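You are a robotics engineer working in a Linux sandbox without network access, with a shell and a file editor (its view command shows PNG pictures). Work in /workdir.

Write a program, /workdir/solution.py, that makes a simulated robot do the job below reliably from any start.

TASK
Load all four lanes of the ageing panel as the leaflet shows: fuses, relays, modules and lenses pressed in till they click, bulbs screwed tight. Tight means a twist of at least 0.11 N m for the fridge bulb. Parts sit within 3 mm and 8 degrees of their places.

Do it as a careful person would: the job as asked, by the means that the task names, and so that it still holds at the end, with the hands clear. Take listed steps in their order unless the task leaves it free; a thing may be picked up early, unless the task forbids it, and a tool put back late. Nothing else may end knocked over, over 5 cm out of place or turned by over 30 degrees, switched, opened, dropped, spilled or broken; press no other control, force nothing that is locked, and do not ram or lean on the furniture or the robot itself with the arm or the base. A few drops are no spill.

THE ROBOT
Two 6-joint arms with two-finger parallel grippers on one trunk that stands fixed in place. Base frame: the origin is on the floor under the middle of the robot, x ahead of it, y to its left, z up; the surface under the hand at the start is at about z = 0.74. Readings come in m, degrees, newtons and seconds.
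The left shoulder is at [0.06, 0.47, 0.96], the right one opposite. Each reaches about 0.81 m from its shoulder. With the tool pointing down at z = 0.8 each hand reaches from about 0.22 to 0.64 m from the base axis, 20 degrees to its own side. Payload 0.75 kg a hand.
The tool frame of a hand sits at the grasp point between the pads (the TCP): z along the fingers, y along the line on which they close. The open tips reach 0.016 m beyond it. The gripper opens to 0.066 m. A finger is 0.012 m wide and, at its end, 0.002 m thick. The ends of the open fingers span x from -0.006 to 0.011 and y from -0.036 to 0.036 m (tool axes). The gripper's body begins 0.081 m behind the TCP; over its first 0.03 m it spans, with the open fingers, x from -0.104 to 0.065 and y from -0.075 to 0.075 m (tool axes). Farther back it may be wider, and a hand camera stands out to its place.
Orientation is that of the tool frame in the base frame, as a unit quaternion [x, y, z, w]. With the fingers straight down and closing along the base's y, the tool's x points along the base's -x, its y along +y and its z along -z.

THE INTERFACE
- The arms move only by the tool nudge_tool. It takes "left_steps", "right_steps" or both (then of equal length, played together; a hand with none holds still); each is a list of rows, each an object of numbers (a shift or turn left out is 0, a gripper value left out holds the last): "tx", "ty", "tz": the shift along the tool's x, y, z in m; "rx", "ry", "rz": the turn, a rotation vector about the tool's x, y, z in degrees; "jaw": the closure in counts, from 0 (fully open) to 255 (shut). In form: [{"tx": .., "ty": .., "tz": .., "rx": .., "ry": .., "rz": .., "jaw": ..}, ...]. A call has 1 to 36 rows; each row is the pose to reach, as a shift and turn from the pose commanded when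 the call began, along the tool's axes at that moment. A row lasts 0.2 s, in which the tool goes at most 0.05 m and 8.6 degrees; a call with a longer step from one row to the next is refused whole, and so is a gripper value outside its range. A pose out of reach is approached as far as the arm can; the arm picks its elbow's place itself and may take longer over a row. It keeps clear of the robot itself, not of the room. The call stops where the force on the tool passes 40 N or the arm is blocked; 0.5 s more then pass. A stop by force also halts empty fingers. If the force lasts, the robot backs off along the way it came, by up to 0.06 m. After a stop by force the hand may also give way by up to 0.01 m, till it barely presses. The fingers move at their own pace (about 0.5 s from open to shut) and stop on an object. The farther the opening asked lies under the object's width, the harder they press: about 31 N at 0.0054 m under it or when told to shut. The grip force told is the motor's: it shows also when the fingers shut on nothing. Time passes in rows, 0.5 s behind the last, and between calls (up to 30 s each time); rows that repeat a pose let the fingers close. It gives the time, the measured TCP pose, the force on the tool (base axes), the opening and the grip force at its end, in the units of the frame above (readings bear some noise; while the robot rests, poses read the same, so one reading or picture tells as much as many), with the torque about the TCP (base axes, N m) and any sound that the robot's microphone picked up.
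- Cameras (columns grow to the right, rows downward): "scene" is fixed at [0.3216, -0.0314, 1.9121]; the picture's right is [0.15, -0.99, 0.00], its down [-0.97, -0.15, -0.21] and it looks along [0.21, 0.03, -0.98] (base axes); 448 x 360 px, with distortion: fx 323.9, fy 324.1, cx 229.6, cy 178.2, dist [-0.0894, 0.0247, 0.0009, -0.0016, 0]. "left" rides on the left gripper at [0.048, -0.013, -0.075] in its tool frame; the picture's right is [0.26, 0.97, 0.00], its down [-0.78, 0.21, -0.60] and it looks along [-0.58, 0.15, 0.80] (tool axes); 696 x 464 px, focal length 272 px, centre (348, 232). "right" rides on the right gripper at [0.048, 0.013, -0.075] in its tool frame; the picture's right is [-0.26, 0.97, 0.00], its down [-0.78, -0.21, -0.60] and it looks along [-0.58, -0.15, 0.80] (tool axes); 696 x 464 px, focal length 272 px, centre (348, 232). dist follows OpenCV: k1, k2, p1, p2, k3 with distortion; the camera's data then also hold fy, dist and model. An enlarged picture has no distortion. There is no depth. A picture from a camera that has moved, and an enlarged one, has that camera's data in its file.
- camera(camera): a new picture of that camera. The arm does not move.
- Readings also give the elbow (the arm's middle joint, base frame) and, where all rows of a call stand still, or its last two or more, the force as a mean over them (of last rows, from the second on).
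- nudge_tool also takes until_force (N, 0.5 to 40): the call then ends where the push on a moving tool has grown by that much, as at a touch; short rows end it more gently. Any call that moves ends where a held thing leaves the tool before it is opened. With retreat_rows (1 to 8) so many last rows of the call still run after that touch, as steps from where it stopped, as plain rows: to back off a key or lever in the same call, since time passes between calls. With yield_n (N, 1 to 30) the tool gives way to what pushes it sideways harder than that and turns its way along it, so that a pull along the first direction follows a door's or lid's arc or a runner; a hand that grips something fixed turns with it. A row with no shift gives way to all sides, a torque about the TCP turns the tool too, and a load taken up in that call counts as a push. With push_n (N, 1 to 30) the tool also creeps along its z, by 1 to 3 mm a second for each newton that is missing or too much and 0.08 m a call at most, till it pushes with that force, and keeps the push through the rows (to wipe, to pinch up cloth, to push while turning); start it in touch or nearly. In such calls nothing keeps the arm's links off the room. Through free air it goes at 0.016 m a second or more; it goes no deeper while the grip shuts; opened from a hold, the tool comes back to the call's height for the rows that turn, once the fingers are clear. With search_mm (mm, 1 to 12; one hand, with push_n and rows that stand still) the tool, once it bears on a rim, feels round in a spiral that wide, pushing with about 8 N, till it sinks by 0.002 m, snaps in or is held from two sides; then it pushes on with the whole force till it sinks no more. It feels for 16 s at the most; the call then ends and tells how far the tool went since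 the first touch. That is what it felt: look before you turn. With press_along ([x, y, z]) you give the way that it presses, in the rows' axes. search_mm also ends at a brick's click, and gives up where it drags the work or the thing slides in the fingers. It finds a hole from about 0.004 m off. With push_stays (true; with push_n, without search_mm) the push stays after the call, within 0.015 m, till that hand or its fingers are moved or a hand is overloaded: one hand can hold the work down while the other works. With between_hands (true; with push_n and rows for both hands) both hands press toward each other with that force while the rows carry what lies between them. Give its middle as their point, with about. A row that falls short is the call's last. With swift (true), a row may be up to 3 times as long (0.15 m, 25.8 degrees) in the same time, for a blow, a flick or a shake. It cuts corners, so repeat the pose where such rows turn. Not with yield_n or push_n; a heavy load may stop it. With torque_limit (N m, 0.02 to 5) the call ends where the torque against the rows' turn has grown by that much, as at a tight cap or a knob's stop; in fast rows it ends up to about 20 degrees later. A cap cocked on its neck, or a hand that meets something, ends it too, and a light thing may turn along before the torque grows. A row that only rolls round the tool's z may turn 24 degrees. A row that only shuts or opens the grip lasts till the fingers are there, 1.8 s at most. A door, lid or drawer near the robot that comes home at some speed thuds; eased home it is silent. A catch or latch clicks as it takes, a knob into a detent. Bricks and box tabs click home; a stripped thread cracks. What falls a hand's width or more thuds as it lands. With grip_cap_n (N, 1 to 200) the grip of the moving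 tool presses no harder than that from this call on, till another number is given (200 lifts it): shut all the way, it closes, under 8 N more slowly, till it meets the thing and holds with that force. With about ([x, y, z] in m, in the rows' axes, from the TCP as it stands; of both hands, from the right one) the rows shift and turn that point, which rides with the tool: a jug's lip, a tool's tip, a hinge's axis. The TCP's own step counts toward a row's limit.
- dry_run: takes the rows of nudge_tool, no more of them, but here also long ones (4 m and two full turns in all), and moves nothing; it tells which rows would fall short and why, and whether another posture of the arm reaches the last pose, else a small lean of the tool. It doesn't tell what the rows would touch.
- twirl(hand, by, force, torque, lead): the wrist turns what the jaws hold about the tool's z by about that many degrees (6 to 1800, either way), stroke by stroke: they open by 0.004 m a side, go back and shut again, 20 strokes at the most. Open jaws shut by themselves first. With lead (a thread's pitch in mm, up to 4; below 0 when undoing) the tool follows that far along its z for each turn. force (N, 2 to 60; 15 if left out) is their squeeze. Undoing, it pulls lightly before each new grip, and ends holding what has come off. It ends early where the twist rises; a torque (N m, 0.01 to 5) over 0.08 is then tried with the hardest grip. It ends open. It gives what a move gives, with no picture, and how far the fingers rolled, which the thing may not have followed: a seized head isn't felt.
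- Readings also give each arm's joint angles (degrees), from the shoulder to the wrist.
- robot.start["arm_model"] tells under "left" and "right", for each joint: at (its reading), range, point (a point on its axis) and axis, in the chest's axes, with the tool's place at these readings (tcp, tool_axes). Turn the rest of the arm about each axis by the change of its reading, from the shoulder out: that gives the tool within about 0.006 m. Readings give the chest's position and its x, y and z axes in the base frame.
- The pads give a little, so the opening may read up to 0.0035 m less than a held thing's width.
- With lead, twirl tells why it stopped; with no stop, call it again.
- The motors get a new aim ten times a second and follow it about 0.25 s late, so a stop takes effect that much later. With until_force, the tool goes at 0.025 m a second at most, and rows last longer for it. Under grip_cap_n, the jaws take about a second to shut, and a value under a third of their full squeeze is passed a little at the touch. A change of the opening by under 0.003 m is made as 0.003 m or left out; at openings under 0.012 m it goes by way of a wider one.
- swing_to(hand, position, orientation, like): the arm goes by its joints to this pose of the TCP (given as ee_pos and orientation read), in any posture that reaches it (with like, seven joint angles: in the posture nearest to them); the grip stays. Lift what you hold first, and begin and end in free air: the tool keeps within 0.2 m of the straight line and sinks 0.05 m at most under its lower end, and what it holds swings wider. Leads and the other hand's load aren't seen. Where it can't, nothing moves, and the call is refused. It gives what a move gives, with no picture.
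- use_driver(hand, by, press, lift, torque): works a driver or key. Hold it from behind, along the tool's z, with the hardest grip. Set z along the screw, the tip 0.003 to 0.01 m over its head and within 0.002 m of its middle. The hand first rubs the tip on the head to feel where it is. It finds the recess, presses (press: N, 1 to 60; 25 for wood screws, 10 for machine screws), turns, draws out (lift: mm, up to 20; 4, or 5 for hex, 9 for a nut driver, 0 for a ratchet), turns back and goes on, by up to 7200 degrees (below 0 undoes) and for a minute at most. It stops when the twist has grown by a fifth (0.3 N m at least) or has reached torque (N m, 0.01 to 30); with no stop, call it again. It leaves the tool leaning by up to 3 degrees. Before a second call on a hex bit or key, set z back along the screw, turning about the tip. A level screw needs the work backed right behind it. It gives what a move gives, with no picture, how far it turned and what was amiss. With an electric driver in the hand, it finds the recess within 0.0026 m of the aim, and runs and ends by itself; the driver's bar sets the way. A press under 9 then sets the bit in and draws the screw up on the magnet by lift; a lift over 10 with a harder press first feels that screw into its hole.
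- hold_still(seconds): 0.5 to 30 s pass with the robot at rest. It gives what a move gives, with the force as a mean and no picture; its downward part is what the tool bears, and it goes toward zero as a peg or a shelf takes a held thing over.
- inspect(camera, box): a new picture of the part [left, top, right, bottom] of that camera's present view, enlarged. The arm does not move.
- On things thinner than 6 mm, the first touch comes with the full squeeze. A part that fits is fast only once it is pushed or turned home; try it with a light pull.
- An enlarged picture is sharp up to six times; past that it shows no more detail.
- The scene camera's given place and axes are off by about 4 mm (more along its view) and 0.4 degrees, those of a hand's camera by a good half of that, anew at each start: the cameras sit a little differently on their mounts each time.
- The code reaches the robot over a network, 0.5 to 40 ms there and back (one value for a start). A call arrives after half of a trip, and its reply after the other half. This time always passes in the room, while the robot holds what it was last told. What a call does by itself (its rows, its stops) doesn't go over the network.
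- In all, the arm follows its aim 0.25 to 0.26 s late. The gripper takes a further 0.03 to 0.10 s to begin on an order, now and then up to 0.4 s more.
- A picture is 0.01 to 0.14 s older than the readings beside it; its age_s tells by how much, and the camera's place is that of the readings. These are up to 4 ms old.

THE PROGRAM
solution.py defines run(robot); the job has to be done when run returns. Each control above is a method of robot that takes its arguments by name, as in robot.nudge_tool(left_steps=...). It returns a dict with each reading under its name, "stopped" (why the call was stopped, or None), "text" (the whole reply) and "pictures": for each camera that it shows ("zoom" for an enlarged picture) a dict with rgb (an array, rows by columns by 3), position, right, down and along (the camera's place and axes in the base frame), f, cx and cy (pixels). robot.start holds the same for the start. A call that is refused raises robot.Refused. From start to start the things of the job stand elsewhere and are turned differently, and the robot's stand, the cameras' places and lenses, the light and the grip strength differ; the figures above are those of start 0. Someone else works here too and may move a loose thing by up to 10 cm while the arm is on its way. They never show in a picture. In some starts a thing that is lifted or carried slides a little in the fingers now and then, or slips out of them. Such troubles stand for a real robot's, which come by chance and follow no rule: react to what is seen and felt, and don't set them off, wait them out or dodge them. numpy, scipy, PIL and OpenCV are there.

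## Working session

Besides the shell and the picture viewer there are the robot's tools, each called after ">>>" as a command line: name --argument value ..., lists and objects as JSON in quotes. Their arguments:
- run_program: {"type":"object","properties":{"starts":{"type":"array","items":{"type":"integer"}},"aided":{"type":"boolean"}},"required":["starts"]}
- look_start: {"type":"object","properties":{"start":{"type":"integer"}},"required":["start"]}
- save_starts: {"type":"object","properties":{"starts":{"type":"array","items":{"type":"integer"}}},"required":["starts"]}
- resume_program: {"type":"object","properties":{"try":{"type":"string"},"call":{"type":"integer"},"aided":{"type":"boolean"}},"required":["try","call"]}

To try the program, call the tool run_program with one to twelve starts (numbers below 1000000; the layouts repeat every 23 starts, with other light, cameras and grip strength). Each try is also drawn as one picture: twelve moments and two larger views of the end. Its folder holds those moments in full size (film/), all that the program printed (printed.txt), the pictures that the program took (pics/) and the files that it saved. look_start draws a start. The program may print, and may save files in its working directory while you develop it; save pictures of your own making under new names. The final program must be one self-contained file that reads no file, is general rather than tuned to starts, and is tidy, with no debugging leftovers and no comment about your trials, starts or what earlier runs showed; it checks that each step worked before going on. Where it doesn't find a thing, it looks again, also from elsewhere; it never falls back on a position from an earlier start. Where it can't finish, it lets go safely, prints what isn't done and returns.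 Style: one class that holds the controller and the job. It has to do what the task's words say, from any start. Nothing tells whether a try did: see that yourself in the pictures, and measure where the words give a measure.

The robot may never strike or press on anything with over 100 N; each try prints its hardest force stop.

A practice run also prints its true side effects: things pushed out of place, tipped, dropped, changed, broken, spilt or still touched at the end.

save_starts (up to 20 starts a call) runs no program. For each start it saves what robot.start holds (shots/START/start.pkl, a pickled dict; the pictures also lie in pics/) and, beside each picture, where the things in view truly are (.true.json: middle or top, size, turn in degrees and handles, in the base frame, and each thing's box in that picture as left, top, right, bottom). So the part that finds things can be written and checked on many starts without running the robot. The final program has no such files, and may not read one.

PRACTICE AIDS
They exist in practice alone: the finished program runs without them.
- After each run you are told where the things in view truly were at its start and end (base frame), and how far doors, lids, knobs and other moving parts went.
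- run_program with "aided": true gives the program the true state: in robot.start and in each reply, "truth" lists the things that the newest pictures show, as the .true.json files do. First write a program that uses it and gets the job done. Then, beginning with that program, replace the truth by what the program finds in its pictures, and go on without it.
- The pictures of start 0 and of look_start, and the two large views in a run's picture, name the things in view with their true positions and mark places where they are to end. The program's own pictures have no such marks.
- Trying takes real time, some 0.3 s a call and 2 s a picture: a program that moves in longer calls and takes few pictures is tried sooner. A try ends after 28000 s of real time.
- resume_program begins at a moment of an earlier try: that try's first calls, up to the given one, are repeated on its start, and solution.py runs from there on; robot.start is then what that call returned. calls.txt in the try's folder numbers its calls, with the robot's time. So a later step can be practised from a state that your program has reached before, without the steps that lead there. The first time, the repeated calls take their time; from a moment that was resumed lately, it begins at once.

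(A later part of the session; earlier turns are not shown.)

View /workdir/runs/056_start2305/film.png

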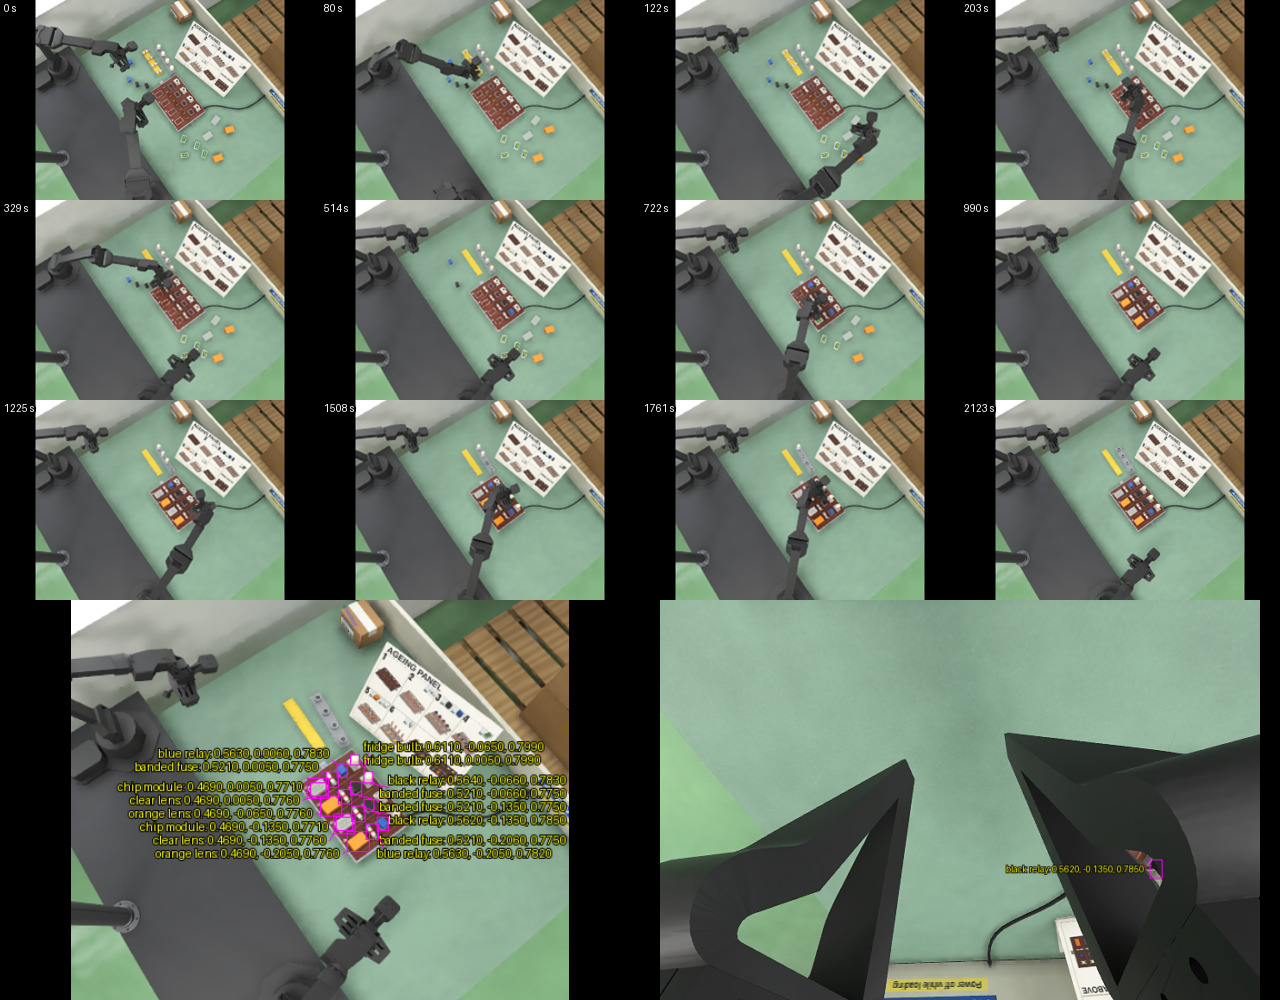

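```bash
cd /workdir && cat src/e_job.py
```

```text
    # ------------------------------------------------------------ finding the parts

    def things(self, but=None):
        """Shapes and poses of the panel, the racks and the parts that aren't in a hand."""
        parts = [(part.kind.shape, part.T) for part in self.parts if part is not but and part is not self.held]
        return [(self.panel_shape, self.panel_pose()), *self.racks, *parts]

    def on_panel(self, points):
        return (np.abs(apply(inv(self.panel_pose()), points)[..., :2]) < [0.112, 0.16]).all(-1)

    def missing(self):
        return [kind for kind in KINDS
                if sum(part.kind is kind for part in self.parts) < sum(step.count(kind) for step in LEAFLET)]

    def detect(self, view, thorough):
        """Fits of the missing kinds to what a view shows on the table; a thorough look takes in the panel too."""
        things = [(shape, T) for shape, T in self.things() if shape is not FUSE_RACK and shape is not BULB_RACK]
        fits, uv = [], grid(*map(np.arange, view.size))
        novel, inner = novelty(view, things), (np.abs(uv / view.size - 0.5) < 0.42).all(1)
        for kind in self.missing():
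            places = on_level(view, uv, TABLE_Z + 1.3 * kind.rests[0].height)
            wanted = (inner & over_table(places) & (thorough | ~self.on_panel(places))).reshape(novel.shape)
            for pixel in patches(view, kind, novel, wanted, 0.5 if thorough else 1.2):
                fits += self.try_rests(view, kind, pixel, things, kind.rests if thorough else kind.rests[:1])
        return fits

    def try_rests(self, view, kind, pixel, things, ways):
        """Fits to a patch of a part that lies in one of these ways, on the table or on the panel."""
        fits = []
        for way in ways:
            for raised in (False, True):
                floor = TABLE_Z + 0.03 * raised
                over_panel = self.on_panel(on_level(view, pixel[None], floor + 1.3 * way.height)[0])
                if over_panel == raised and not (raised and way.rack):
                    fits += examine(view, kind, pixel, way, things, floor)
            if any(found.score > 1.4 for found in fits):
                break
        return fits

    def overviews(self):
        """Batches of views, each time from other places: of the scene camera, then of one hand's after another."""
        shift = np.r_[35 * DITHER[self.surveys % len(DITHER)], 0]
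        self.surveys += 1
        yield [self.look_down_at(np.r_[p, TABLE_Z] + shift, 0.15) for p in TILES]
        for hand, stands in LOOKOUTS.items():
            for stand in stands:
                self.travel(hand, shifted(stand, shift), JAW_SPAN)
                yield [self.look(hand)]
            self.park(hand)

    def adopt(self, found, former):
        """Takes a fit for a missing part, unless its place is taken or it has twice proved a mirage."""
        kind, T = found.kind, found.T
        failures = sum(other is kind and alike(at, T) for other, at in self.mirages)
        taken = any(np.linalg.norm((part.T - T)[:3, 3]) < 0.018 for part in self.parts)
        if taken or failures > 1 or kind not in self.missing():
            return
        if kind.rests[0].rack is None and height_at(relief(self.racks), T[:3, 3]) > TABLE_Z + MM:
            return
        part = Record(kind=kind, T=T, socket=None, home=False)
        for before in former:
            if before.kind is kind and alike(before.T, T):
                part.T, part.socket = nearest([T, T @ pose(rz(np.pi))], before.T), before.socket
        self.parts.append(part)
        if found.rack and all(np.linalg.norm((at - T)[:2, 3]) > 0.02 for _, at in self.racks):
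            self.racks.append((found.rack, T))

    def survey(self, doubtful):
        """Looks for the missing parts, and anew for the doubtful ones: for the plain ones first, and on from
        elsewhere while some are missing."""
        for hand in SIDE:
            self.travel(hand, ASIDE[hand])
            self.parked.add(hand)
        self.parts = [part for part in self.parts if all(part is not other for other in doubtful)]
        for views in self.overviews():
            for thorough, least in ((False, 1.0), (True, 1.1), (True, 0.9)):
                fits = [found for view in views if self.missing() for found in self.detect(view, thorough)]
                for found in sorted(fits, key=lambda found: (found.rack is None, -found.score)):
                    if found.share > 0.5 and found.score > least:
                        self.adopt(found, doubtful)
            if not self.missing():
                return
        for part in doubtful:
            self.adopt(Record(kind=part.kind, T=part.T, rack=None), doubtful)

    def find_again(self, view, part):
        """Improves a loose part's pose from a hand's camera; false if it isn't there."""
        things, raised = self.things(but=part), self.on_panel(part.T[:3, 3])
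        if raised:
            self.sight(view, "panel", in_camera(view, self.things()[1:]))

        def lay(T, tilt=2 * raised):
            turn = 0 if is_round(part.kind, T) else 5
            spread = spread_at(pose(p=T[:3, 3]), (4, 4, 1.3 + 0.25 * tilt), (tilt, tilt, turn))
            return lay_closely(view, part.kind.near, T, spread, things)

        found = lay(part.T)
        if found.share < 0.85:
            found = surer(found, [lay(shifted(part.T, np.r_[shift, 0])) for shift in grid(*[(-0.012, 0.012)] * 2)])
        if found.share < (0.85 if raised else 0.72):
            found = surer(found, [lay(part.T, tilt) for tilt in (7, 14)])
        if found.share < 0.76:
            pixel = project(view, apply(inv(view.T), part.T[:3, 3]))
            fits = self.try_rests(view, part.kind, pixel, things, part.kind.rests)
            found = surer(found, [lay(rough.T) for rough in sorted(fits, key=lambda rough: -rough.score)[:3]])
        self.note("find", part, found, part.T)
        if found.share > 0.65:
            part.T = found.T
        return found.share > 0.65

    def find_held(self, view, hand):
        """Improves the held part's pose in the tool's frame; looks farther if it seems to have slid."""
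        part, at, things = self.held, self.hand_pose(hand), self.things()
        axes = pose(at[:3, :3], apply(at, part.T[:3, 3]))

        def lay(slide, slack=3):
            T = axes @ exp6(mm_deg((slide[0], 0, slide[1]), (0, slide[2], 0))) @ inv(axes) @ at @ part.T
            spread = spread_at(axes, (slack, 0.4, slack), (0.8, 2.5 * slack, 0.8))
            return lay_closely(view, part.kind.near, T, spread, things, slack > 1)

        found = surer(lay((0, 0, 0), 1), [lay((0, 0, 0), 2)])
        if found.share < 0.84:
            found = surer(found, map(lay, np.vstack([np.eye(3), -np.eye(3)]) * (5, 5, 12)))
        self.note("held", part, found, at @ part.T)
        if found.share > 0.5:
            part.T = inv(at) @ found.T

    # ------------------------------------------------------------ choosing grasps

    def seat(self, kind, lane):
        return pose(p=kind.seat + [0, LANES[lane] * MM, 0])

    def holds(self, kind, T, heights, wanted=True):
        """For each hand and grasp: what it costs to hold a part at this pose, and the part's best turn for it."""
        costs = np.full((len(SIDE), len(kind.grasps), len(kind.turns)), np.inf)
        for k, turn in enumerate(kind.turns):
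            tools = T @ turn @ kind.grasps
            fitting = (np.abs(tools[:, 2, 1]) < 0.55) & (tools[:, 2, 2] < -0.48) & (tools[:, 2, 0] < 0.6)
            for h, g in np.argwhere(fitting & np.broadcast_to(wanted, costs.shape[:2])):
                hand, at, width = list(SIDE)[h], tools[g], kind.widths[g]
                cost = awkwardness(self.joints_for(hand, at))
                if cost < np.inf:
                    cost = max(cost, awkwardness(self.joints_for(hand, shifted(at, 0.03 * UP))))
                if cost < np.inf:
                    room = clearance(heights, hand_points(width, width + GAP), at)
                    lean, roll = np.arcsin(-at[2, :2]) / DEG
                    cost += ((lean - 15) / 28) ** 2 + (roll / 12) ** 2 + width / 0.03 + max(0, 1 - room / (3 * MM))
                    costs[h, g, k] = cost if room > 0 else np.inf
        return Record(T=T, cost=costs.min(2), turn=costs.argmin(2), socket=None)

    def stations(self, part, lane, heights, tumble):
        """Poses in which a part may be put down to be taken anew, each with its socket if it is one."""
        kind, others = part.kind, [other for other in self.parts if other is not part]
        if kind in (FUSE, BULB):
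            taken = [lane] + [other.socket for other in others if other.kind is kind]
            for socket in set(range(len(LANES))) - set(taken):
                yield shifted(self.panel_pose() @ self.seat(kind, socket), kind.perch * UP), socket
        spots = [np.array([x, y, 0]) for x, y in STATIONS]
        around = np.c_[grid(*[np.linspace(-0.045, 0.045, 13)] * 2), np.zeros(169)]
        spots = [p for p in spots if height_at(heights, p + around).max() < TABLE_Z + MM][:3]
        for p in spots:
            for way in kind.rests:
                if way.rack is None and (tumble or way.R[2, 2] > 0.9 and kind is not FUSE):
                    for yaw in np.arange(0, 360, 30):
                        yield pose(rz(yaw * DEG) @ way.R, p + (TABLE_Z + way.height) * UP), None

    def plan(self, part, lane, shunned):
        """The first carry of the cheapest way from where a part lies to its seat; shunned grasps cost more."""
        kind, heights = part.kind, relief(self.things(but=part))
        start = self.holds(kind, part.T, heights)
        goal = self.holds(kind, self.panel_pose() @ self.seat(kind, lane), heights)
        start.cost, goal.socket, goal.rest = start.cost + shunned, lane, 0.0
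        stops, best = [goal], (start.cost + goal.cost).min()
        for tumble in (False, True):
            if best < (np.inf if tumble else 2 * REGRASP):
                break
            stops = [goal]
            for T, socket in self.stations(part, lane, heights, tumble):
                stops.append(self.holds(kind, T, heights, tumble | np.isfinite(start.cost) | np.isfinite(goal.cost)))
                stops[-1].socket, stops[-1].rest = socket, np.inf
            costs, rests = np.array([stop.cost for stop in stops]), np.array([stop.rest for stop in stops])
            for _ in range(3 if tumble else 1):
                onward = (costs + rests[:, None, None]).min(0)
                rests[1:] = (costs[1:] + onward).min((1, 2)) + REGRASP
            for stop, rest in zip(stops, rests):
                stop.rest = rest
            best = (start.cost + costs + rests[:, None, None]).min()
        if best == np.inf:
            return None
        stop = min(stops, key=lambda stop: (start.cost + stop.cost).min() + stop.rest)
        h, g = np.unravel_index((start.cost + stop.cost).argmin(), start.cost.shape)
        return Record(part=part, hand=list(SIDE)[h], grasp=kind.grasps[g], width=kind.widths[g], choice=(h, g),
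                      turn=kind.turns[start.turn[h, g]], to=stop.T @ kind.turns[stop.turn[h, g]], socket=stop.socket)

    # ------------------------------------------------------------ handling

    def holding(self, carry):
        return abs(self.opening(carry.hand) - carry.width + 0.001) < 0.004

    def hover(self, carry):
        """Brings the open hand over a part and looks at it; false if it isn't there."""
        hand, part = carry.hand, carry.part
        self.park_other(hand)
        T = part.T @ carry.turn @ carry.grasp
        height = top_of(part.kind.shape, part.T) - apply(T, TIP)[2] + 0.016
        self.travel(hand, backed_off(T, height), min(carry.width + GAP, JAW_SPAN))
        return self.find_again(self.look(hand), part)

    def pick(self, carry):
        """Takes the part under the hand and lifts it; false if it can't or it doesn't stay in the fingers.
        A part that withstands the pull in a socket is fast there, though no click was heard."""
        hand, part = carry.hand, carry.part
        T = part.T @ carry.turn @ carry.grasp
        over = backed_off(T, (self.hand_pose(hand) - T)[2, 3])
        if (np.abs(self.miss_of(hand, over, TIP)) > mm_deg((3, 3, 20), 8)).any():
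            self.move(hand, over, step=0.006)
            self.align(hand, over, TIP, 2.5 * MM, 5 * MM, tries=3)
        self.move(hand, over, backed_off(T, 2 * MM), step=0.006)
        stopped_short = self.miss_of(hand, T, TIP)[2] < -7 * MM and self.reading[hand + "_force"][2] > 9
        if stopped_short or self.align(hand, T, TIP, 1.2 * MM, 0.8 * MM)[2] < -3 * MM:
            return False
        self.set_jaws(hand, 0, grip_cap_n=BULB_GRIP if part.kind is BULB else 200)
        if not self.holding(carry):
            return False
        carry.origin = Record(to=part.T @ carry.turn, socket=part.socket)
        lying = inv(self.hand_pose(hand)) @ part.T @ carry.turn
        pitch = rotvec(lying[:3, :3] @ carry.grasp[:3, :3])[1]
        part.T = pose(ry(pitch) @ carry.grasp[:3, :3].T, lying[:3, 3] * [1, 0, 1])
        self.held = part
        self.find_held(self.look(hand), hand)
        if part.kind is BULB and part.socket is not None:
            self.wind(hand, apply(self.hand_pose(hand), part.T[:3, 3]), [-5, -10, -15])
        if self.rise(hand, 0.015) < 0.004 and part.socket is not None and self.holding(carry):
            self.release(carry)
            if part.kind is not BULB or part.socket == carry.socket:
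                self.fasten(hand, part, True)
            return False
        part.socket = None
        if part.kind is BULB:
            self.rise(hand, 0.013)
        return self.holding(carry)

    def release(self, carry):
        """Lets go and lifts the hand clear."""
        hand, part = carry.hand, self.held
        self.relax(hand)
        part.T, self.held = self.hand_pose(hand) @ part.T, None
        self.set_jaws(hand, min(carry.width + GAP, JAW_SPAN))
        self.rise(hand, top_of(part.kind.shape, part.T) - apply(self.hand_pose(hand), TIP)[2] + 0.015)

    def put_down(self, carry):
        """Sets the held part on the table."""
        hand, part = carry.hand, self.held
        self.travel(hand, shifted(carry.to @ inv(part.T), 0.012 * UP))
        if not self.holding(carry):
            return False
        self.find_held(self.look(hand), hand)
        over = shifted(carry.to @ inv(part.T), 0.005 * UP)
        self.move(hand, over, step=0.005)
        height = self.poise(hand, carry.to @ inv(part.T), part.T[:3, 3], 2.5 * MM)
        self.lower(hand, part.T[:3, 3], height + 2 * MM, 1)
        self.release(carry)
        part.T = pose(carry.to[:3, :3], np.r_[part.T[:2, 3], carry.to[2, 3]])
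        return self.find_again(self.look(hand), part)

    def measure(self, carry):
        """From one picture: where the held part sits in the hand, and where its seat lies."""
        hand, part = carry.hand, self.held
        view = self.look(hand)
        others = in_camera(view, self.things()[1:] + [(part.kind.shape, self.hand_pose(hand) @ part.T)])
< truncated lines 272-345 >
... * MM * tipped / np.linalg.norm(tipped), -2.5 * MM, 2.5 * MM)
            self.relax(hand)
            self.lift(hand, part.T[:3, 3], max(kind.rim - self.held_off(carry, seat)[2], 0) + 0.004)
        return False

    def push_in(self, carry, landed):
        """Presses the held part on from where it has landed. If it is caught on a rim or a stop, it tips toward
        the opening, and that tilt is returned."""
        hand, part, clicks, off = carry.hand, self.held, self.clicks, landed
        for force in (12, 20):
            self.press(hand, part.T[:3, 3], max(off[2], 0), (force,))
            if self.clicks == clicks:
                off = self.held_off(carry, self.measure(carry))
                self.note("after", off)
            if self.clicks > clicks:
                return None
            if part.kind is FUSE:
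                caught = abs(off[3]) > 2.8 * DEG
            else:
                play = 4 * DEG if off[2] > 5 * MM else 9 * DEG
                caught = off[2] > 0.75 * part.kind.rim or np.linalg.norm(off[3:5]) > play
            if caught:
                return np.cross(off[3:] - landed[3:], UP)[:2] * [part.kind is not FUSE, 1]
        return None

    def press(self, hand, point, depth, forces):
        """Pushes a point on the tool straight down, force by force, till a click is heard."""
        q, J = self.read_joints(hand), self.point_jacobian(hand, point)
        down = np.linalg.solve(J.T @ J + 0.01 ** 2 * np.eye(6), -J[2] * depth)
        start, T, clicks = q + FRICTION * np.eye(6)[1], self.hand_pose(hand), self.clicks
        self.drift[hand] *= 0
        for force in forces:
            ramp = np.linspace(force - 8, force, 5)
            aims = [start + down * min(f / 12, 1) - J[2] * f / STIFFNESS for f in ramp]
            stopped = self.drive(hand, aims + aims[-1:])["stopped"]
            self.note("pressed", force, -self.miss_of(hand, T, point))
            if stopped or self.clicks > clicks:
                break

    def press_top(self, hand, part, height):
        """Presses with the fingertips on a part that lies so far over its seat; on its raised side if it leans."""
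        self.set_jaws(hand, 0.004)
        raised = (UP - part.T[:3, 2]) * (part.kind is not FUSE)
        now, top = self.hand_pose(hand), part.T[:3, 3] + part.kind.half[2] * (UP + raised)
        corner = min(TIP_CORNERS, key=lambda p: apply(now, p)[2])
        T = shifted(now, top - apply(now, corner))
        self.move(hand, shifted(T, 0.005 * UP), step=0.005)
        self.lower(hand, corner, self.poise(hand, T, corner, 1.2 * MM) + MM, 2)
        self.press(hand, corner, height, (12, 19, 24))
        self.relax(hand)
        self.move(hand, shifted(T, 0.02 * UP), step=0.008)
        self.set_jaws(hand, BULB_OPENING)

    def seated(self, hand, part):
        """Looks how a part that was let go lies in its socket; returns its offset from its seat, if it is seen."""
        view = self.look(hand)
        found = self.sight(view, "panel", in_camera(view, self.things()[1:]))
        seat = (view.T @ found.T if found else self.panel_pose()) @ self.seat(part.kind, part.socket)
        seat = nearest([seat @ turn for turn in part.kind.turns], part.T)

        def lay(height, slack):
            T = shifted(seat, height * UP)
            spread = spread_at(T, (0.5 * slack, 0.5 * slack, 2), (3 * slack, 3 * slack, slack))
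            return lay_closely(view, part.kind.near, T, spread, self.things(but=part))

        found = max(lay(0, 1), lay(part.kind.perch, 1), key=lambda found: found.share + found.like)
        if found.share < 0.8:
            found = surer(found, [lay(part.kind.perch, 3), lay(part.kind.rim, 3)])
        self.note("home", part, found, seat)
        if found.share < 0.55:
            return None
        part.T = found.T
        return log6(inv(seat) @ found.T)

    def press_home(self, hand, part, clicked):
        """Sees to it that a part in its socket has clicked and lies in its seat."""
        for attempt in range(4):
            off, clicks = self.seated(hand, part), self.clicks
            if off is None:
                return clicked
            if off[2] < (3 * MM if clicked else MM if part.kind in LENSES else -2 * MM):
                return clicked
            tilt = np.linalg.norm(off[3:4] if part.kind is FUSE else off[3:5])
            if attempt == 3 or np.abs(off[:2]).max() > 3 * MM or off[2] > part.kind.perch + 3.5 * MM or tilt > 11 * DEG:
                return False
            self.press_top(hand, part, max(off[2], MM))
            clicked |= self.clicks > clicks

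    # ------------------------------------------------------------ bulbs

    def stroke(self, part):
        """The hand and lean that turn a bulb farthest at a time, and the yaws that the hand goes through."""
        heights, points = relief(self.things(but=part)), hand_points(2 * BULB.half[1], BULB_OPENING)
        waist, options = apply(self.panel_pose(), self.seat(BULB, part.socket)[:3, 3]) + BULB_WAIST * UP, []
        for hand in SIDE:
            for lean in range(25, 60, 5):
                arc = []
                for yaw in range(120, -95, -5):
                    T = grasp(waist, yaw, lean, BULB_PAST)
                    cost = awkwardness(self.joints_for(hand, T))
                    arc = arc[-18:] + [(yaw, cost)] if cost < 3.2 and clearance(heights, points, T) > 3 * MM else []
                    if len(arc) > 3:
                        yaws, costs = np.transpose(arc)
                        worth = len(arc) - costs.mean() - lean / 20
                        options.append(Record(worth=worth, hand=hand, lean=lean, yaws=yaws))
        return max(options, key=lambda option: option.worth, default=None)

    def bulb_height(self, hand, part):
        """Looks how far the bulb between the open fingers stands over its seat."""
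        view, things = self.look(hand), self.things(but=part)
        guess, J = self.expected(view, "panel")
        panel = fit(view, self.panel_shape, guess, self.doubt(J), in_camera(view, self.things()[1:]), wide=False)
        if panel.share > 0.4:
            view.T = self.panel_pose() @ inv(panel.T)
        found = lay_closely(view, BULB.near, part.T, spread_at(part.T, (0.05, 0.05, 1), 0), things, wide=False)
        seat = self.panel_pose() @ self.seat(BULB, part.socket)
        height = np.clip((found.T - seat)[2, 3], -MM, BULB.perch + 2 * MM)
        part.T = shifted(seat, height * UP)
        self.note("bulb", round(height * 1e3, 2), round(found.share, 2), round(panel.share, 2))
        return height

    def wind(self, hand, point, turns):
        """Turns the hand clockwise through these angles about the vertical at a point, as a bulb's thread leads."""
        axis, start = pose(p=point), self.hand_pose(hand)
        way = [shifted(axis @ pose(rz(-turn * DEG)) @ inv(axis) @ start,
                       -(np.sign(turns[-1]) * MM + BULB_PITCH * turn / 360) * UP) for turn in turns]
        self.follow(hand, way + way[-1:])

    def turn_bulb(self, hand, part, yaws, grip):
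        """Grips a bulb, turns it through these yaws and lets go; returns the twist, with the joints' friction in it."""
        self.set_jaws(hand, 0, grip_cap_n=grip)
        self.wind(hand, part.T[:3, 3], yaws[0] - yaws)
        lever = (self.hand_pose(hand) - part.T)[:3, 3]
        twist = (self.reading[hand + "_moment"] + np.cross(lever, self.reading[hand + "_force"]))[2]
        self.note("twist", round(twist, 2), grip, len(yaws))
        self.set_jaws(hand, BULB_OPENING)
        return twist

    def screw(self, part):
        """Turns a bulb in, stroke by stroke, till it sinks no more and the fingers slip on it under the twist.
        The twist shows best in a short stroke; while it is too low, the grip gets harder."""
        stroke = self.stroke(part)
        if stroke is None:
            return False
        hand, yaws, span = stroke.hand, stroke.yaws, np.ptp(stroke.yaws)
        self.note("stroke", hand, stroke.lean, stroke.yaws[[0, -1]])
        self.park_other(hand)

        def at(yaw):
            return grasp(part.T[:3, 3] + BULB_WAIST * UP, yaw, stroke.lean, BULB_PAST)

        def turn_back(way):
            self.follow(hand, [at(yaw) for yaw in [*way, way[-1]]])
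            self.align(hand, at(way[-1]), TIP, 1.5 * MM, 2.5 * MM, tries=3)

        part.T = shifted(self.panel_pose() @ self.seat(BULB, part.socket), BULB.perch * UP)
        self.travel(hand, shifted(at(yaws[0]), 0.035 * UP), BULB_OPENING)
        self.move(hand, at(yaws[0]), step=0.008)
        grip, running, tight, height = BULB_GRIP, [], 0, np.inf
        for count in range(int(1600 / span) + 6):
            turn_back(yaws[::-1] if count else yaws[:1])
            before, height = height, self.bulb_height(hand, part)
            twists, stalled = [self.turn_bulb(hand, part, yaws, grip)], before - 0.2 * MM < height < 1.5 * MM
            if stalled:
                turn_back(yaws[:-5:-1])
                twists.append(self.turn_bulb(hand, part, yaws[-4:], grip))
            if height > 1.5 * MM or not running:
                running += twists
            firm = sum(twist - np.median(running) > BULB_TWIST for twist in twists) * (height < 1.5 * MM)
            tight, grip = tight + firm, grip + 3 * (stalled and not firm)
            if stalled and tight > 1:
                break
        self.rise(hand, 0.04)
        if height < MM and tight < 2:
            print(f"The bulb in lane {part.socket + 1} turns no farther, but its twist isn't confirmed.")
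        return height < MM or tight > 1 and stalled

    # ------------------------------------------------------------ the job

    def fasten(self, hand, part, clicked):
        part.home = self.screw(part) if part.kind is BULB else self.press_home(hand, part, clicked)

    def deliver(self, carry, lane):
        """Takes the held part to where a carry ends and lets it go; false if that doesn't work out."""
        part, clicks = self.held, self.clicks
        if carry.socket is None:
            return self.put_down(carry)
        if not self.insert(carry, carry.socket == lane):
            return False
        self.release(carry)
        part.socket = carry.socket
        if part.socket == lane:
            self.fasten(carry.hand, part, self.clicks > clicks)
            if not part.home:
                self.note("TROUBLE", "lens" if part.kind in LENSES else "home")
        return True

    def attempt(self, step, *arguments):
        """Runs a step; false if it fails, or asks for a pose that the arm can't take."""
        try:
            return step(*arguments)
        except (ValueError, self.robot.Refused) as error:
            self.note("NOTE", "refused", str(error)[:80])
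            return False

    def let_go(self):
        """Opens the hand, just over whatever lies below if a part is still in it, and lifts it clear."""
        carry, part = self.carry, self.held
        if part and self.holding(carry):
            corners = apply(self.hand_pose(carry.hand) @ part.T, np.vstack(part.kind.shape.ends))
            self.rise(carry.hand, (height_at(relief(self.things()), corners) - corners[:, 2]).max() + MM)
        if part:
            self.release(carry)
        self.set_jaws(carry.hand, min(carry.width + GAP, JAW_SPAN))
        self.rise(carry.hand, 0.04)

    def back_out(self, carry):
        """Frees the hand after a carry has failed. A part that is still in it goes back to where it came from."""
        if self.held and self.holding(carry):
            if self.attempt(self.deliver, Record(**vars(carry) | vars(carry.origin)), None):
                return
        lost = self.held or carry.part.socket is None
        self.let_go()
        if lost:
            self.survey([carry.part])

    def install(self, kind, lane):
        """Gets one part into its seat. Lenses of one colour look alike, but each clicks in one lane alone:
        one that doesn't is left lying there, to be taken on to the other lane."""
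        self.note("=====", kind.name, lane)
        part, shunned = None, np.zeros((len(SIDE), len(kind.grasps)))
        for _ in range(10):
            loose = [other for other in self.parts if other.kind is kind and not other.home]
            loose.sort(key=lambda other: (other.socket != lane, not self.on_panel(other.T[:3, 3]), other is not part,
                                          other.T[1, 3]))
            carry = next(filter(None, (self.plan(other, lane, shunned) for other in loose)), None)
            self.note("plan", carry)
            if carry is None:
                self.survey([other for other in self.parts if other.socket is None])
                return
            part, planned, self.carry = carry.part, carry.part.T, carry
            if not self.attempt(self.hover, carry):
                self.note("TROUBLE", "find")
                self.mirages.append((kind, part.T))
                self.survey([part])
            elif np.abs(part.T - planned).max() > 0.3:
                continue
            elif not (self.attempt(self.pick, carry) and self.attempt(self.deliver, carry, lane)):
                self.note("TROUBLE", "carry")
                self.back_out(carry)
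            elif part.socket != lane:
                continue
            elif kind in LENSES:
                return
            if self.done(kind, lane):
                return
            shunned[carry.choice] += 2

    def prepare(self):
        for hand in SIDE:
            self.swing(hand, ASIDE[hand])
            self.parked.add(hand)
        self.find_panel()
        for hand in SIDE:
            self.calibrate(hand)
            self.swing(hand, ASIDE[hand])
        self.survey([])

    def load(self):
        """Goes through the leaflet step by step, and comes back to a lane that didn't work out."""
        self.prepare()
        for step in LEAFLET:
            for _ in range(3):
                for lane, kind in reversed(list(enumerate(step))):
                    if not self.done(kind, lane):
                        self.attempt(self.install, kind, lane)
                    if self.held:
                        self.let_go()

    def done(self, kind, lane):
        return any(part.kind is kind and part.socket == lane and part.home for part in self.parts)

    def run(self):
        """Does the job as far as it can be done, takes the hands away and tells what is left."""
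        try:
            self.load()
        except Exception as error:
            print("Stopped early:", error)
            if self.carry:
                self.attempt(self.let_go)
        for hand in SIDE:
            self.attempt(self.park, hand)
        left = [f"{kind.name} in lane {lane + 1}" for step in LEAFLET for lane, kind in enumerate(step)
                if not self.done(kind, lane)]
        print("Not done: " + ", ".join(left) if left else "All four lanes are loaded.")


def run(robot):
    PanelLoader(robot).run()
```

```bash
cd /workdir && sed -n 268,350p src/e_job.py; echo ------; cat src/x_dev.py; echo -----; cat mk.sh; cat dev/full.py; ls dev
```

```text
        """From one picture: where the held part sits in the hand, and where its seat lies."""
        hand, part = carry.hand, self.held
        view = self.look(hand)
        others = in_camera(view, self.things()[1:] + [(part.kind.shape, self.hand_pose(hand) @ part.T)])
        found = self.sight(view, "panel", others)
        self.find_held(view, hand)
        panel = view.T @ found.T if found else self.panel_pose()
        seat = panel @ self.seat(part.kind, carry.socket)
        return nearest([seat @ turn for turn in part.kind.turns], carry.to)

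    def land(self, carry, offset):
        """Sets the held part down in its socket with a light push; returns how it lies there, from its seat."""
        hand, part, kind = carry.hand, self.held, self.held.kind
        seat = self.measure(carry)
        foot, T = apply(part.T, -kind.half[2] * UP), shifted(seat @ inv(part.T), np.r_[offset, kind.rim])
        if kind is BULB:
            self.lower(hand, foot, self.poise(hand, shifted(T, -3 * MM * UP), foot, MM), 0)
            self.move(hand, shifted(T, (kind.perch - kind.rim - MM) * UP), step=0.002)
        else:
            self.lower(hand, foot, self.poise(hand, T, foot, 0.6 * MM) + kind.rim - kind.perch + 0.5 * MM, 1.5)
        return self.held_off(carry, self.measure(carry))

    def held_off(self, carry, seat):
        """How far the held part's foot is shifted and turned from its place in a seat."""
        T, foot = self.hand_pose(carry.hand) @ self.held.T, -self.held.kind.half[2] * UP
        return np.r_[apply(T, foot) - apply(seat, foot), rotvec(T[:3, :3] @ seat[:3, :3].T)]

    def approach(self, carry):
        """Brings the held part over its socket, and then straight down to just over the rim."""
        hand, part = carry.hand, self.held
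        seat = self.measure(carry)
        heights = max(self.held_off(carry, seat)[2], part.kind.rim + 0.004), part.kind.rim + 0.004
        self.move(hand, *(shifted(seat @ inv(part.T), height * UP) for height in heights), step=0.005)

    def bias(self, carry):
        """How far off its seat a held part seems to be when it is in line with its socket: the hand's camera
        sees it from one side only, and a fuse's caps mirror the table over the outer lanes."""
        kind = carry.part.kind
        if kind is FUSE:
            return np.array([0, FUSE_BIAS[carry.socket]])
        if kind in RELAYS:
            return RELAY_BIAS * (carry.to @ carry.grasp)[:2, 2]
        return BULB_BIAS if kind is BULB else FRAME_BIAS * [1, SIDE[carry.hand]]

    def insert(self, carry, press):
        """Brings the held part into its socket; if asked, it also pushes it in, which mostly makes it click."""
        hand, part, kind = carry.hand, self.held, self.held.kind
        seat, blocked = self.panel_pose() @ pose(carry.to[:3, :3], self.seat(kind, carry.socket)[:3, 3]), 0
        self.travel(hand, shifted(seat @ inv(part.T), (kind.rim + 0.016) * UP))
        offset, stray = self.bias(carry), np.zeros(2)
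        for attempt in range(14):
            pitched = np.linalg.norm(rotvec(part.T[:3, :3] @ carry.grasp[:3, :3])) > 14 * DEG
            if not self.holding(carry) or blocked and pitched:
                return False
            if (np.abs(self.held_off(carry, seat)) > mm_deg((4, 4, kind.rim / MM + 8), 2.5)).any():
                self.approach(carry)
            off = self.land(carry, offset - stray)
            stray += 0.35 * np.clip(off[:2] - offset, -1.5 * MM, 1.5 * MM)
            self.note("off", off)
            sunk, miss = kind.rim - off[2], np.abs(off[:2] - offset).max()
            if not self.holding(carry):
                return False
            if kind is BULB:
                if sunk > 5 * MM:
                    return True
                blocked += 1
                offset = self.bias(carry) + DITHER[blocked % len(DITHER)]
            elif not press:
                if miss < 1.6 * MM and sunk > -3 * MM:
                    return True
            elif sunk > 1.5 * MM or miss < kind.funnel + 0.04 * MM * attempt and sunk > -3 * MM:
                tipped = self.push_in(carry, off)
                if tipped is None:
                    return True
                blocked += 1
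                offset = self.bias(carry) + DITHER[blocked % len(DITHER)]
                if np.linalg.norm(tipped) > 2 * DEG:
                    offset = np.clip(off[:2] + 1.2 * MM * tipped / np.linalg.norm(tipped), -2.5 * MM, 2.5 * MM)
            self.relax(hand)
            self.lift(hand, part.T[:3, 3], max(kind.rim - self.held_off(carry, seat)[2], 0) + 0.004)
        return False

    def push_in(self, carry, landed):
------

# ================= development only
import pickle, time, os
np.set_printoptions(precision=3, suppress=True, linewidth=220)
LOGF = None
VIEWS = []
def log(*a):
    global LOGF
    if LOGF is None: LOGF = open('dev.txt', 'w')
    print(*a, file=LOGF, flush=True)
def md(v): return (np.asarray(v) / mm_deg(1, 1)).round(2)
def extra(r):
    skip = ('left', 'right', 'chest', 'time')
    return ' / '.join(l for l in r['text'].split('\n') if not l.startswith(skip) or 'joints allow' not in l and ':' not in l[:24])
CAP = [1700]
class Abort(BaseException): pass
class Spy:
    def __init__(s, robot): s.r = robot; s.start = robot.start; s.Refused = robot.Refused; s.n = 0
    def __getattr__(s, name):
        def f(**k):
            r = getattr(s.r, name)(**k); s.n += 1; s.last = r
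            if s.n > CAP[0]: raise Abort('cap')
            if name in ('camera', 'inspect') and 'heard' in r['text']: log('   #%d' % s.n, 'picture w 0 0', [l for l in r['text'].split('\n') if 'heard' in l])
            if name not in ('camera', 'inspect'):
                h = k.get('hand') or ('left' if 'left_steps' in k else 'right')
                o = {a: (np.round(b, 3).tolist() if isinstance(b, list) else b) for a, b in k.items() if 'steps' not in a and a not in ('hand', 'position', 'orientation', 'like')}
                log('   #%d' % s.n, name[:2], h[0], len(k.get(h + '_steps', [])), o or '', 't', r['time'], 'p', *(np.array(r[h + '_ee_pos']) * 1e3).round(1), 'F', *np.round(r[h + '_force']).astype(int), 'M', *r[h + '_moment'], 'w', round(r[h + '_grip_width'] * 1e3, 1), r[h + '_grip_force'], extra(r))
            return r
        return f
class Dev(PanelLoader):
    def __init__(s, robot): super().__init__(Spy(robot))
    def look(s, camera, window=None):
        v = super().look(camera, window); v.n = s.robot.n
        VIEWS.append({k: a for k, a in vars(v).items() if k not in ('rgb', 'fingers', 'tones')} | {'opening': s.opening(camera) if camera in SIDE else 0, 'tag': getattr(s, 'tag', ''), 'truth': s.robot.last.get('truth')})
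        return v
    def sight(s, view, thing, others=()):
        g = s.expected(view, thing)[0]; f = super().sight(view, thing, others)
        if f: VIEWS[-1].setdefault('fits', []).append(Record(edge=f.edge))
        log('   sight', view.n, thing, None if f is None else ('%.2f %d' % (f.share, f.count), md(log6(f.T @ inv(g)))))
        return f
    def note(s, what, *a):
        if what in ('find', 'held', 'home'):
            p, f, T = a; log('  ', what, p.kind.name, '%.2f %.2f' % (f.share, f.like), md(np.r_[(f.T - T)[:3, 3], rotvec(f.T[:3, :3] @ T[:3, :3].T)]), 'at', (f.T[:3, 3] * 1e3).round(1), [(t['centre'], t['yaw'], t['tilt']) for t in VIEWS[-1]['truth'] or [] if p.kind.name in t['name'] and np.linalg.norm(t['centre'] - f.T[:3, 3]) < 0.022] or '')
            VIEWS[-1].setdefault('fits', []).append(Record(edge=f.edge))
        elif what == 'plan':
            c = a[0]
            if c is None: return log('PLAN none')
            ang = lambda T: 'yaw %.0f lean %.0f q %s' % (np.arctan2(-T[0, 1], T[1, 1]) / DEG, np.arcsin(-T[2, 0]) / DEG, (s.joints_for(c.hand, T) / DEG).round().astype(int).tolist())
            log('PLAN', c.part.kind.name, c.hand, 'from', c.part.T[:3, 3], ang(c.part.T @ c.turn @ c.grasp), 'to', c.socket, c.to[:3, 3], ang(c.to @ c.grasp))
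        else: log('  ', what, *[md(x) if isinstance(x, np.ndarray) and x.shape == (6,) else x for x in a])
        if what == 'TROUBLE':
            s.troubles = getattr(s, 'troubles', []) + [a[0]]
            log('   TRUTH', [(t['name'], t['centre'], t['yaw'], t['tilt']) for t in s.robot.camera(camera='scene').get('truth') or [] if t['tilt'] > 10 or t['centre'][2] < 0.7]); VIEWS.append({'n': s.robot.n, 'camera': 'extra', 'truth': s.robot.last.get('truth')})
            if s.fatal(s.troubles): raise Abort(a[0])
    def fatal(s, t): return len([x for x in t if x != 'lens']) > 4 or len(t) > 8
    def install(s, kind, lane):
        s.save('state_%04d.pkl' % s.robot.n, []); return super().install(kind, lane)
    def save(s, name='state.pkl', views=VIEWS):
        pickle.dump(dict(views=views, racks=[(r is BULB_RACK, T) for r, T in s.racks], errors=s.errors, panel_guess=s.panel_guess, cov=s.covariance, sightings=s.sightings, parts=[dict(vars(p), kind=KINDS.index(p.kind)) for p in s.parts]), open(name, 'wb'))
    def begin(s, hands=SIDE):
        for h in SIDE: s.swing(h, ASIDE[h]); s.parked.add(h)
        s.find_panel()
        for h in hands:
            s.calibrate(h); s.swing(h, ASIDE[h])
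        log('errors', s.errors / SPREAD, 'sd', np.sqrt(np.diag(s.covariance)) / SPREAD); log('panel', log6(s.panel_pose()) * 1e3)
    def lag(s, h):
        q = s.read_joints(h); return ((q - ik(h, s.aim[h]) - sag(h, q)) / DEG).round(2)
    def truth(s, name):
        return [t for t in s.robot.start['truth'] if t['name'] == name]

def run(robot):
    d=Dev(robot)
    try: go(d)
    except Abort as e: log('   NOTE ABORT', e); print('ABORT', e)
    finally: d.save()
-----
#!/bin/sh
cd /workdir; cat src/a_geo.py src/b_vis.py $(ls src/c_*.py 2>/dev/null) src/d_core.py $(ls src/e_*.py 2>/dev/null) src/x_dev.py > dev/lib.py; cat dev/lib.py "$@" > solution.py; python3 -m py_compile solution.py
def go(d):
    d.run()
ba.py
ba2.py
ba3.py
ba4.py
bear.py
brief.py
cal1.py
col1.py
det1.py
det2.py
det3.py
det4.py
drops.py
e1.py
e10.py
e11.py
e12.py
e13.py
e14.py
e15.py
e16.py
e17.py
e18.py
e19.py
e1b.py
e2.py
e20.py
e21.py
e22.py
e3.py
e4.py
e5.py
e6.py
e7.py
e8.py
e9.py
ed.py
embed.py
exp_base.py
final.py
final_045.py
final_052.py
fp.pkl
full.py
fuse_cases.pkl
held_cases.pkl
inj.py
ins.py
k1.py
k2.py
kin.py
lib.py
miss.py
mont.py
odd.py
old.py
ov.py
parts1.py
parts2.py
pc.py
pl1.py
pm.py
pp.pkl
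rise.py
rv.py
seg.sh
sh1.py
sh2.py
src_037
src_039
src_041
src_042
src_043
src_043pre
src_044
src_045
src_051
src_052
srv1.py
srv2.py
srv3.py
srv4.py
srv5.py
st.py
sum.sh
t1.py
t10.py
t11.py
t12.py
t13.py
t14.py
t15.py
t16.py
t17.py
t18.py
t19.py
t2.py
t20.py
t21.py
t22.py
t23.py
t3.py
t30.py
t31.py
t32.pkl
t32.py
t33.py
t34.py
t4.py
t40.py
t41.py
t42.py
t43.py
t44.py
t45.py
t46.py
t5.py
t6.py
t7.py
t8.py
t9.py
tr.py
tw.py
views.pkl
views2.pkl
views3.pkl
vis.py
x1.py
x2.py
```

```bash
cd /workdir && awk '$2>400 && $2<680' runs/056_start2305/calls.txt | awk '{printf "%s:%s:%s ", $1,$2,substr($4,1,5)} END{print ""}' | fold -w 200; ls runs/056_start2305/pics | wc -l
```

```text
251:405.5:nudge 252:411.4:nudge 253:411.4:camer 254:413.5:nudge 255:414.4:nudge 256:415.4:nudge 257:415.4:camer 258:416.7:nudge 259:421.4:nudge 260:421.4:camer 261:422.7:nudge 262:424.3:nudge 263:425.
2:nudge 264:426.1:nudge 265:427.6:nudge 266:427.7:camer 267:434.8:nudge 268:441.9:nudge 269:441.9:camer 270:443.0:nudge 271:445.2:nudge 272:446.1:nudge 273:447.0:nudge 274:448.0:nudge 275:448.0:camer 
276:449.3:nudge 277:455.6:nudge 278:455.6:camer 279:457.6:nudge 280:457.6:camer 281:459.0:nudge 282:459.9:nudge 283:461.5:nudge 284:461.5:camer 285:462.9:nudge 286:464.2:nudge 287:464.2:camer 288:466.
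3:nudge 289:467.2:nudge 290:468.1:nudge 291:469.1:nudge 292:470.6:nudge 293:470.6:camer 294:472.6:nudge 295:474.0:nudge 296:474.0:camer 297:475.6:nudge 298:475.6:camer 299:477.0:nudge 300:477.9:nudge 
301:479.4:nudge 302:479.4:camer 303:481.6:nudge 304:481.6:camer 305:483.8:nudge 306:483.8:camer 307:485.4:nudge 308:486.3:nudge 309:487.8:nudge 310:487.9:camer 311:493.9:nudge 312:493.9:camer 313:495.
2:nudge 314:497.6:nudge 315:498.5:nudge 316:499.4:nudge 317:499.5:camer 318:500.8:nudge 319:501.7:nudge 320:502.6:nudge 321:504.2:nudge 322:504.2:camer 323:505.4:nudge 324:507.3:nudge 325:514.2:nudge 
326:519.5:nudge 327:519.6:camer 328:521.8:nudge 329:522.8:nudge 330:523.7:nudge 331:523.7:camer 332:525.0:nudge 333:528.1:nudge 334:528.1:camer 335:529.4:nudge 336:531.0:nudge 337:531.9:nudge 338:532.
6:nudge 339:534.1:nudge 340:534.2:camer 341:540.9:nudge 342:548.2:nudge 343:548.2:camer 344:549.3:nudge 345:551.2:nudge 346:552.2:nudge 347:553.1:nudge 348:554.0:nudge 349:554.0:camer 350:555.3:nudge 
351:562.7:nudge 352:562.7:camer 353:564.4:nudge 354:564.5:camer 355:566.4:nudge 356:567.3:nudge 357:568.3:nudge 358:569.2:nudge 359:570.7:nudge 360:570.8:camer 361:572.7:nudge 362:574.0:nudge 363:574.
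0:camer 364:575.9:nudge 365:576.9:nudge 366:578.4:nudge 367:578.4:camer 368:579.8:nudge 369:581.1:nudge 370:581.1:camer 371:582.5:nudge 372:583.5:nudge 373:584.5:nudge 374:585.4:nudge 375:586.4:nudge 
376:587.3:nudge 377:588.8:nudge 378:588.8:camer 379:590.2:nudge 380:591.5:nudge 381:591.5:camer 382:592.9:nudge 383:593.8:nudge 384:594.7:nudge 385:595.7:nudge 386:597.2:nudge 387:597.2:camer 388:599.
4:nudge 389:599.4:camer 390:601.6:nudge 391:602.7:nudge 392:603.6:nudge 393:605.2:nudge 394:605.2:camer 395:613.4:nudge 396:618.2:nudge 397:618.2:camer 398:620.5:nudge 399:621.4:nudge 400:622.3:nudge 
401:623.3:nudge 402:623.3:camer 403:624.6:nudge 404:632.1:nudge 405:632.1:camer 406:633.4:nudge 407:635.0:nudge 408:635.9:nudge 409:636.8:nudge 410:638.5:nudge 411:638.6:camer 412:645.1:nudge 413:645.
1:camer 414:647.1:nudge 415:648.1:nudge 416:649.0:nudge 417:650.0:nudge 418:650.9:nudge 419:651.8:nudge 420:651.8:camer 421:653.1:nudge 422:659.0:nudge 423:659.1:camer 424:661.0:nudge 425:661.0:camer 
426:662.4:nudge 427:663.3:nudge 428:664.9:nudge 429:664.9:camer 430:667.0:nudge 431:667.0:camer 432:669.1:nudge 433:670.3:nudge 434:672.0:nudge 435:673.6:nudge 436:673.6:camer 
614
```

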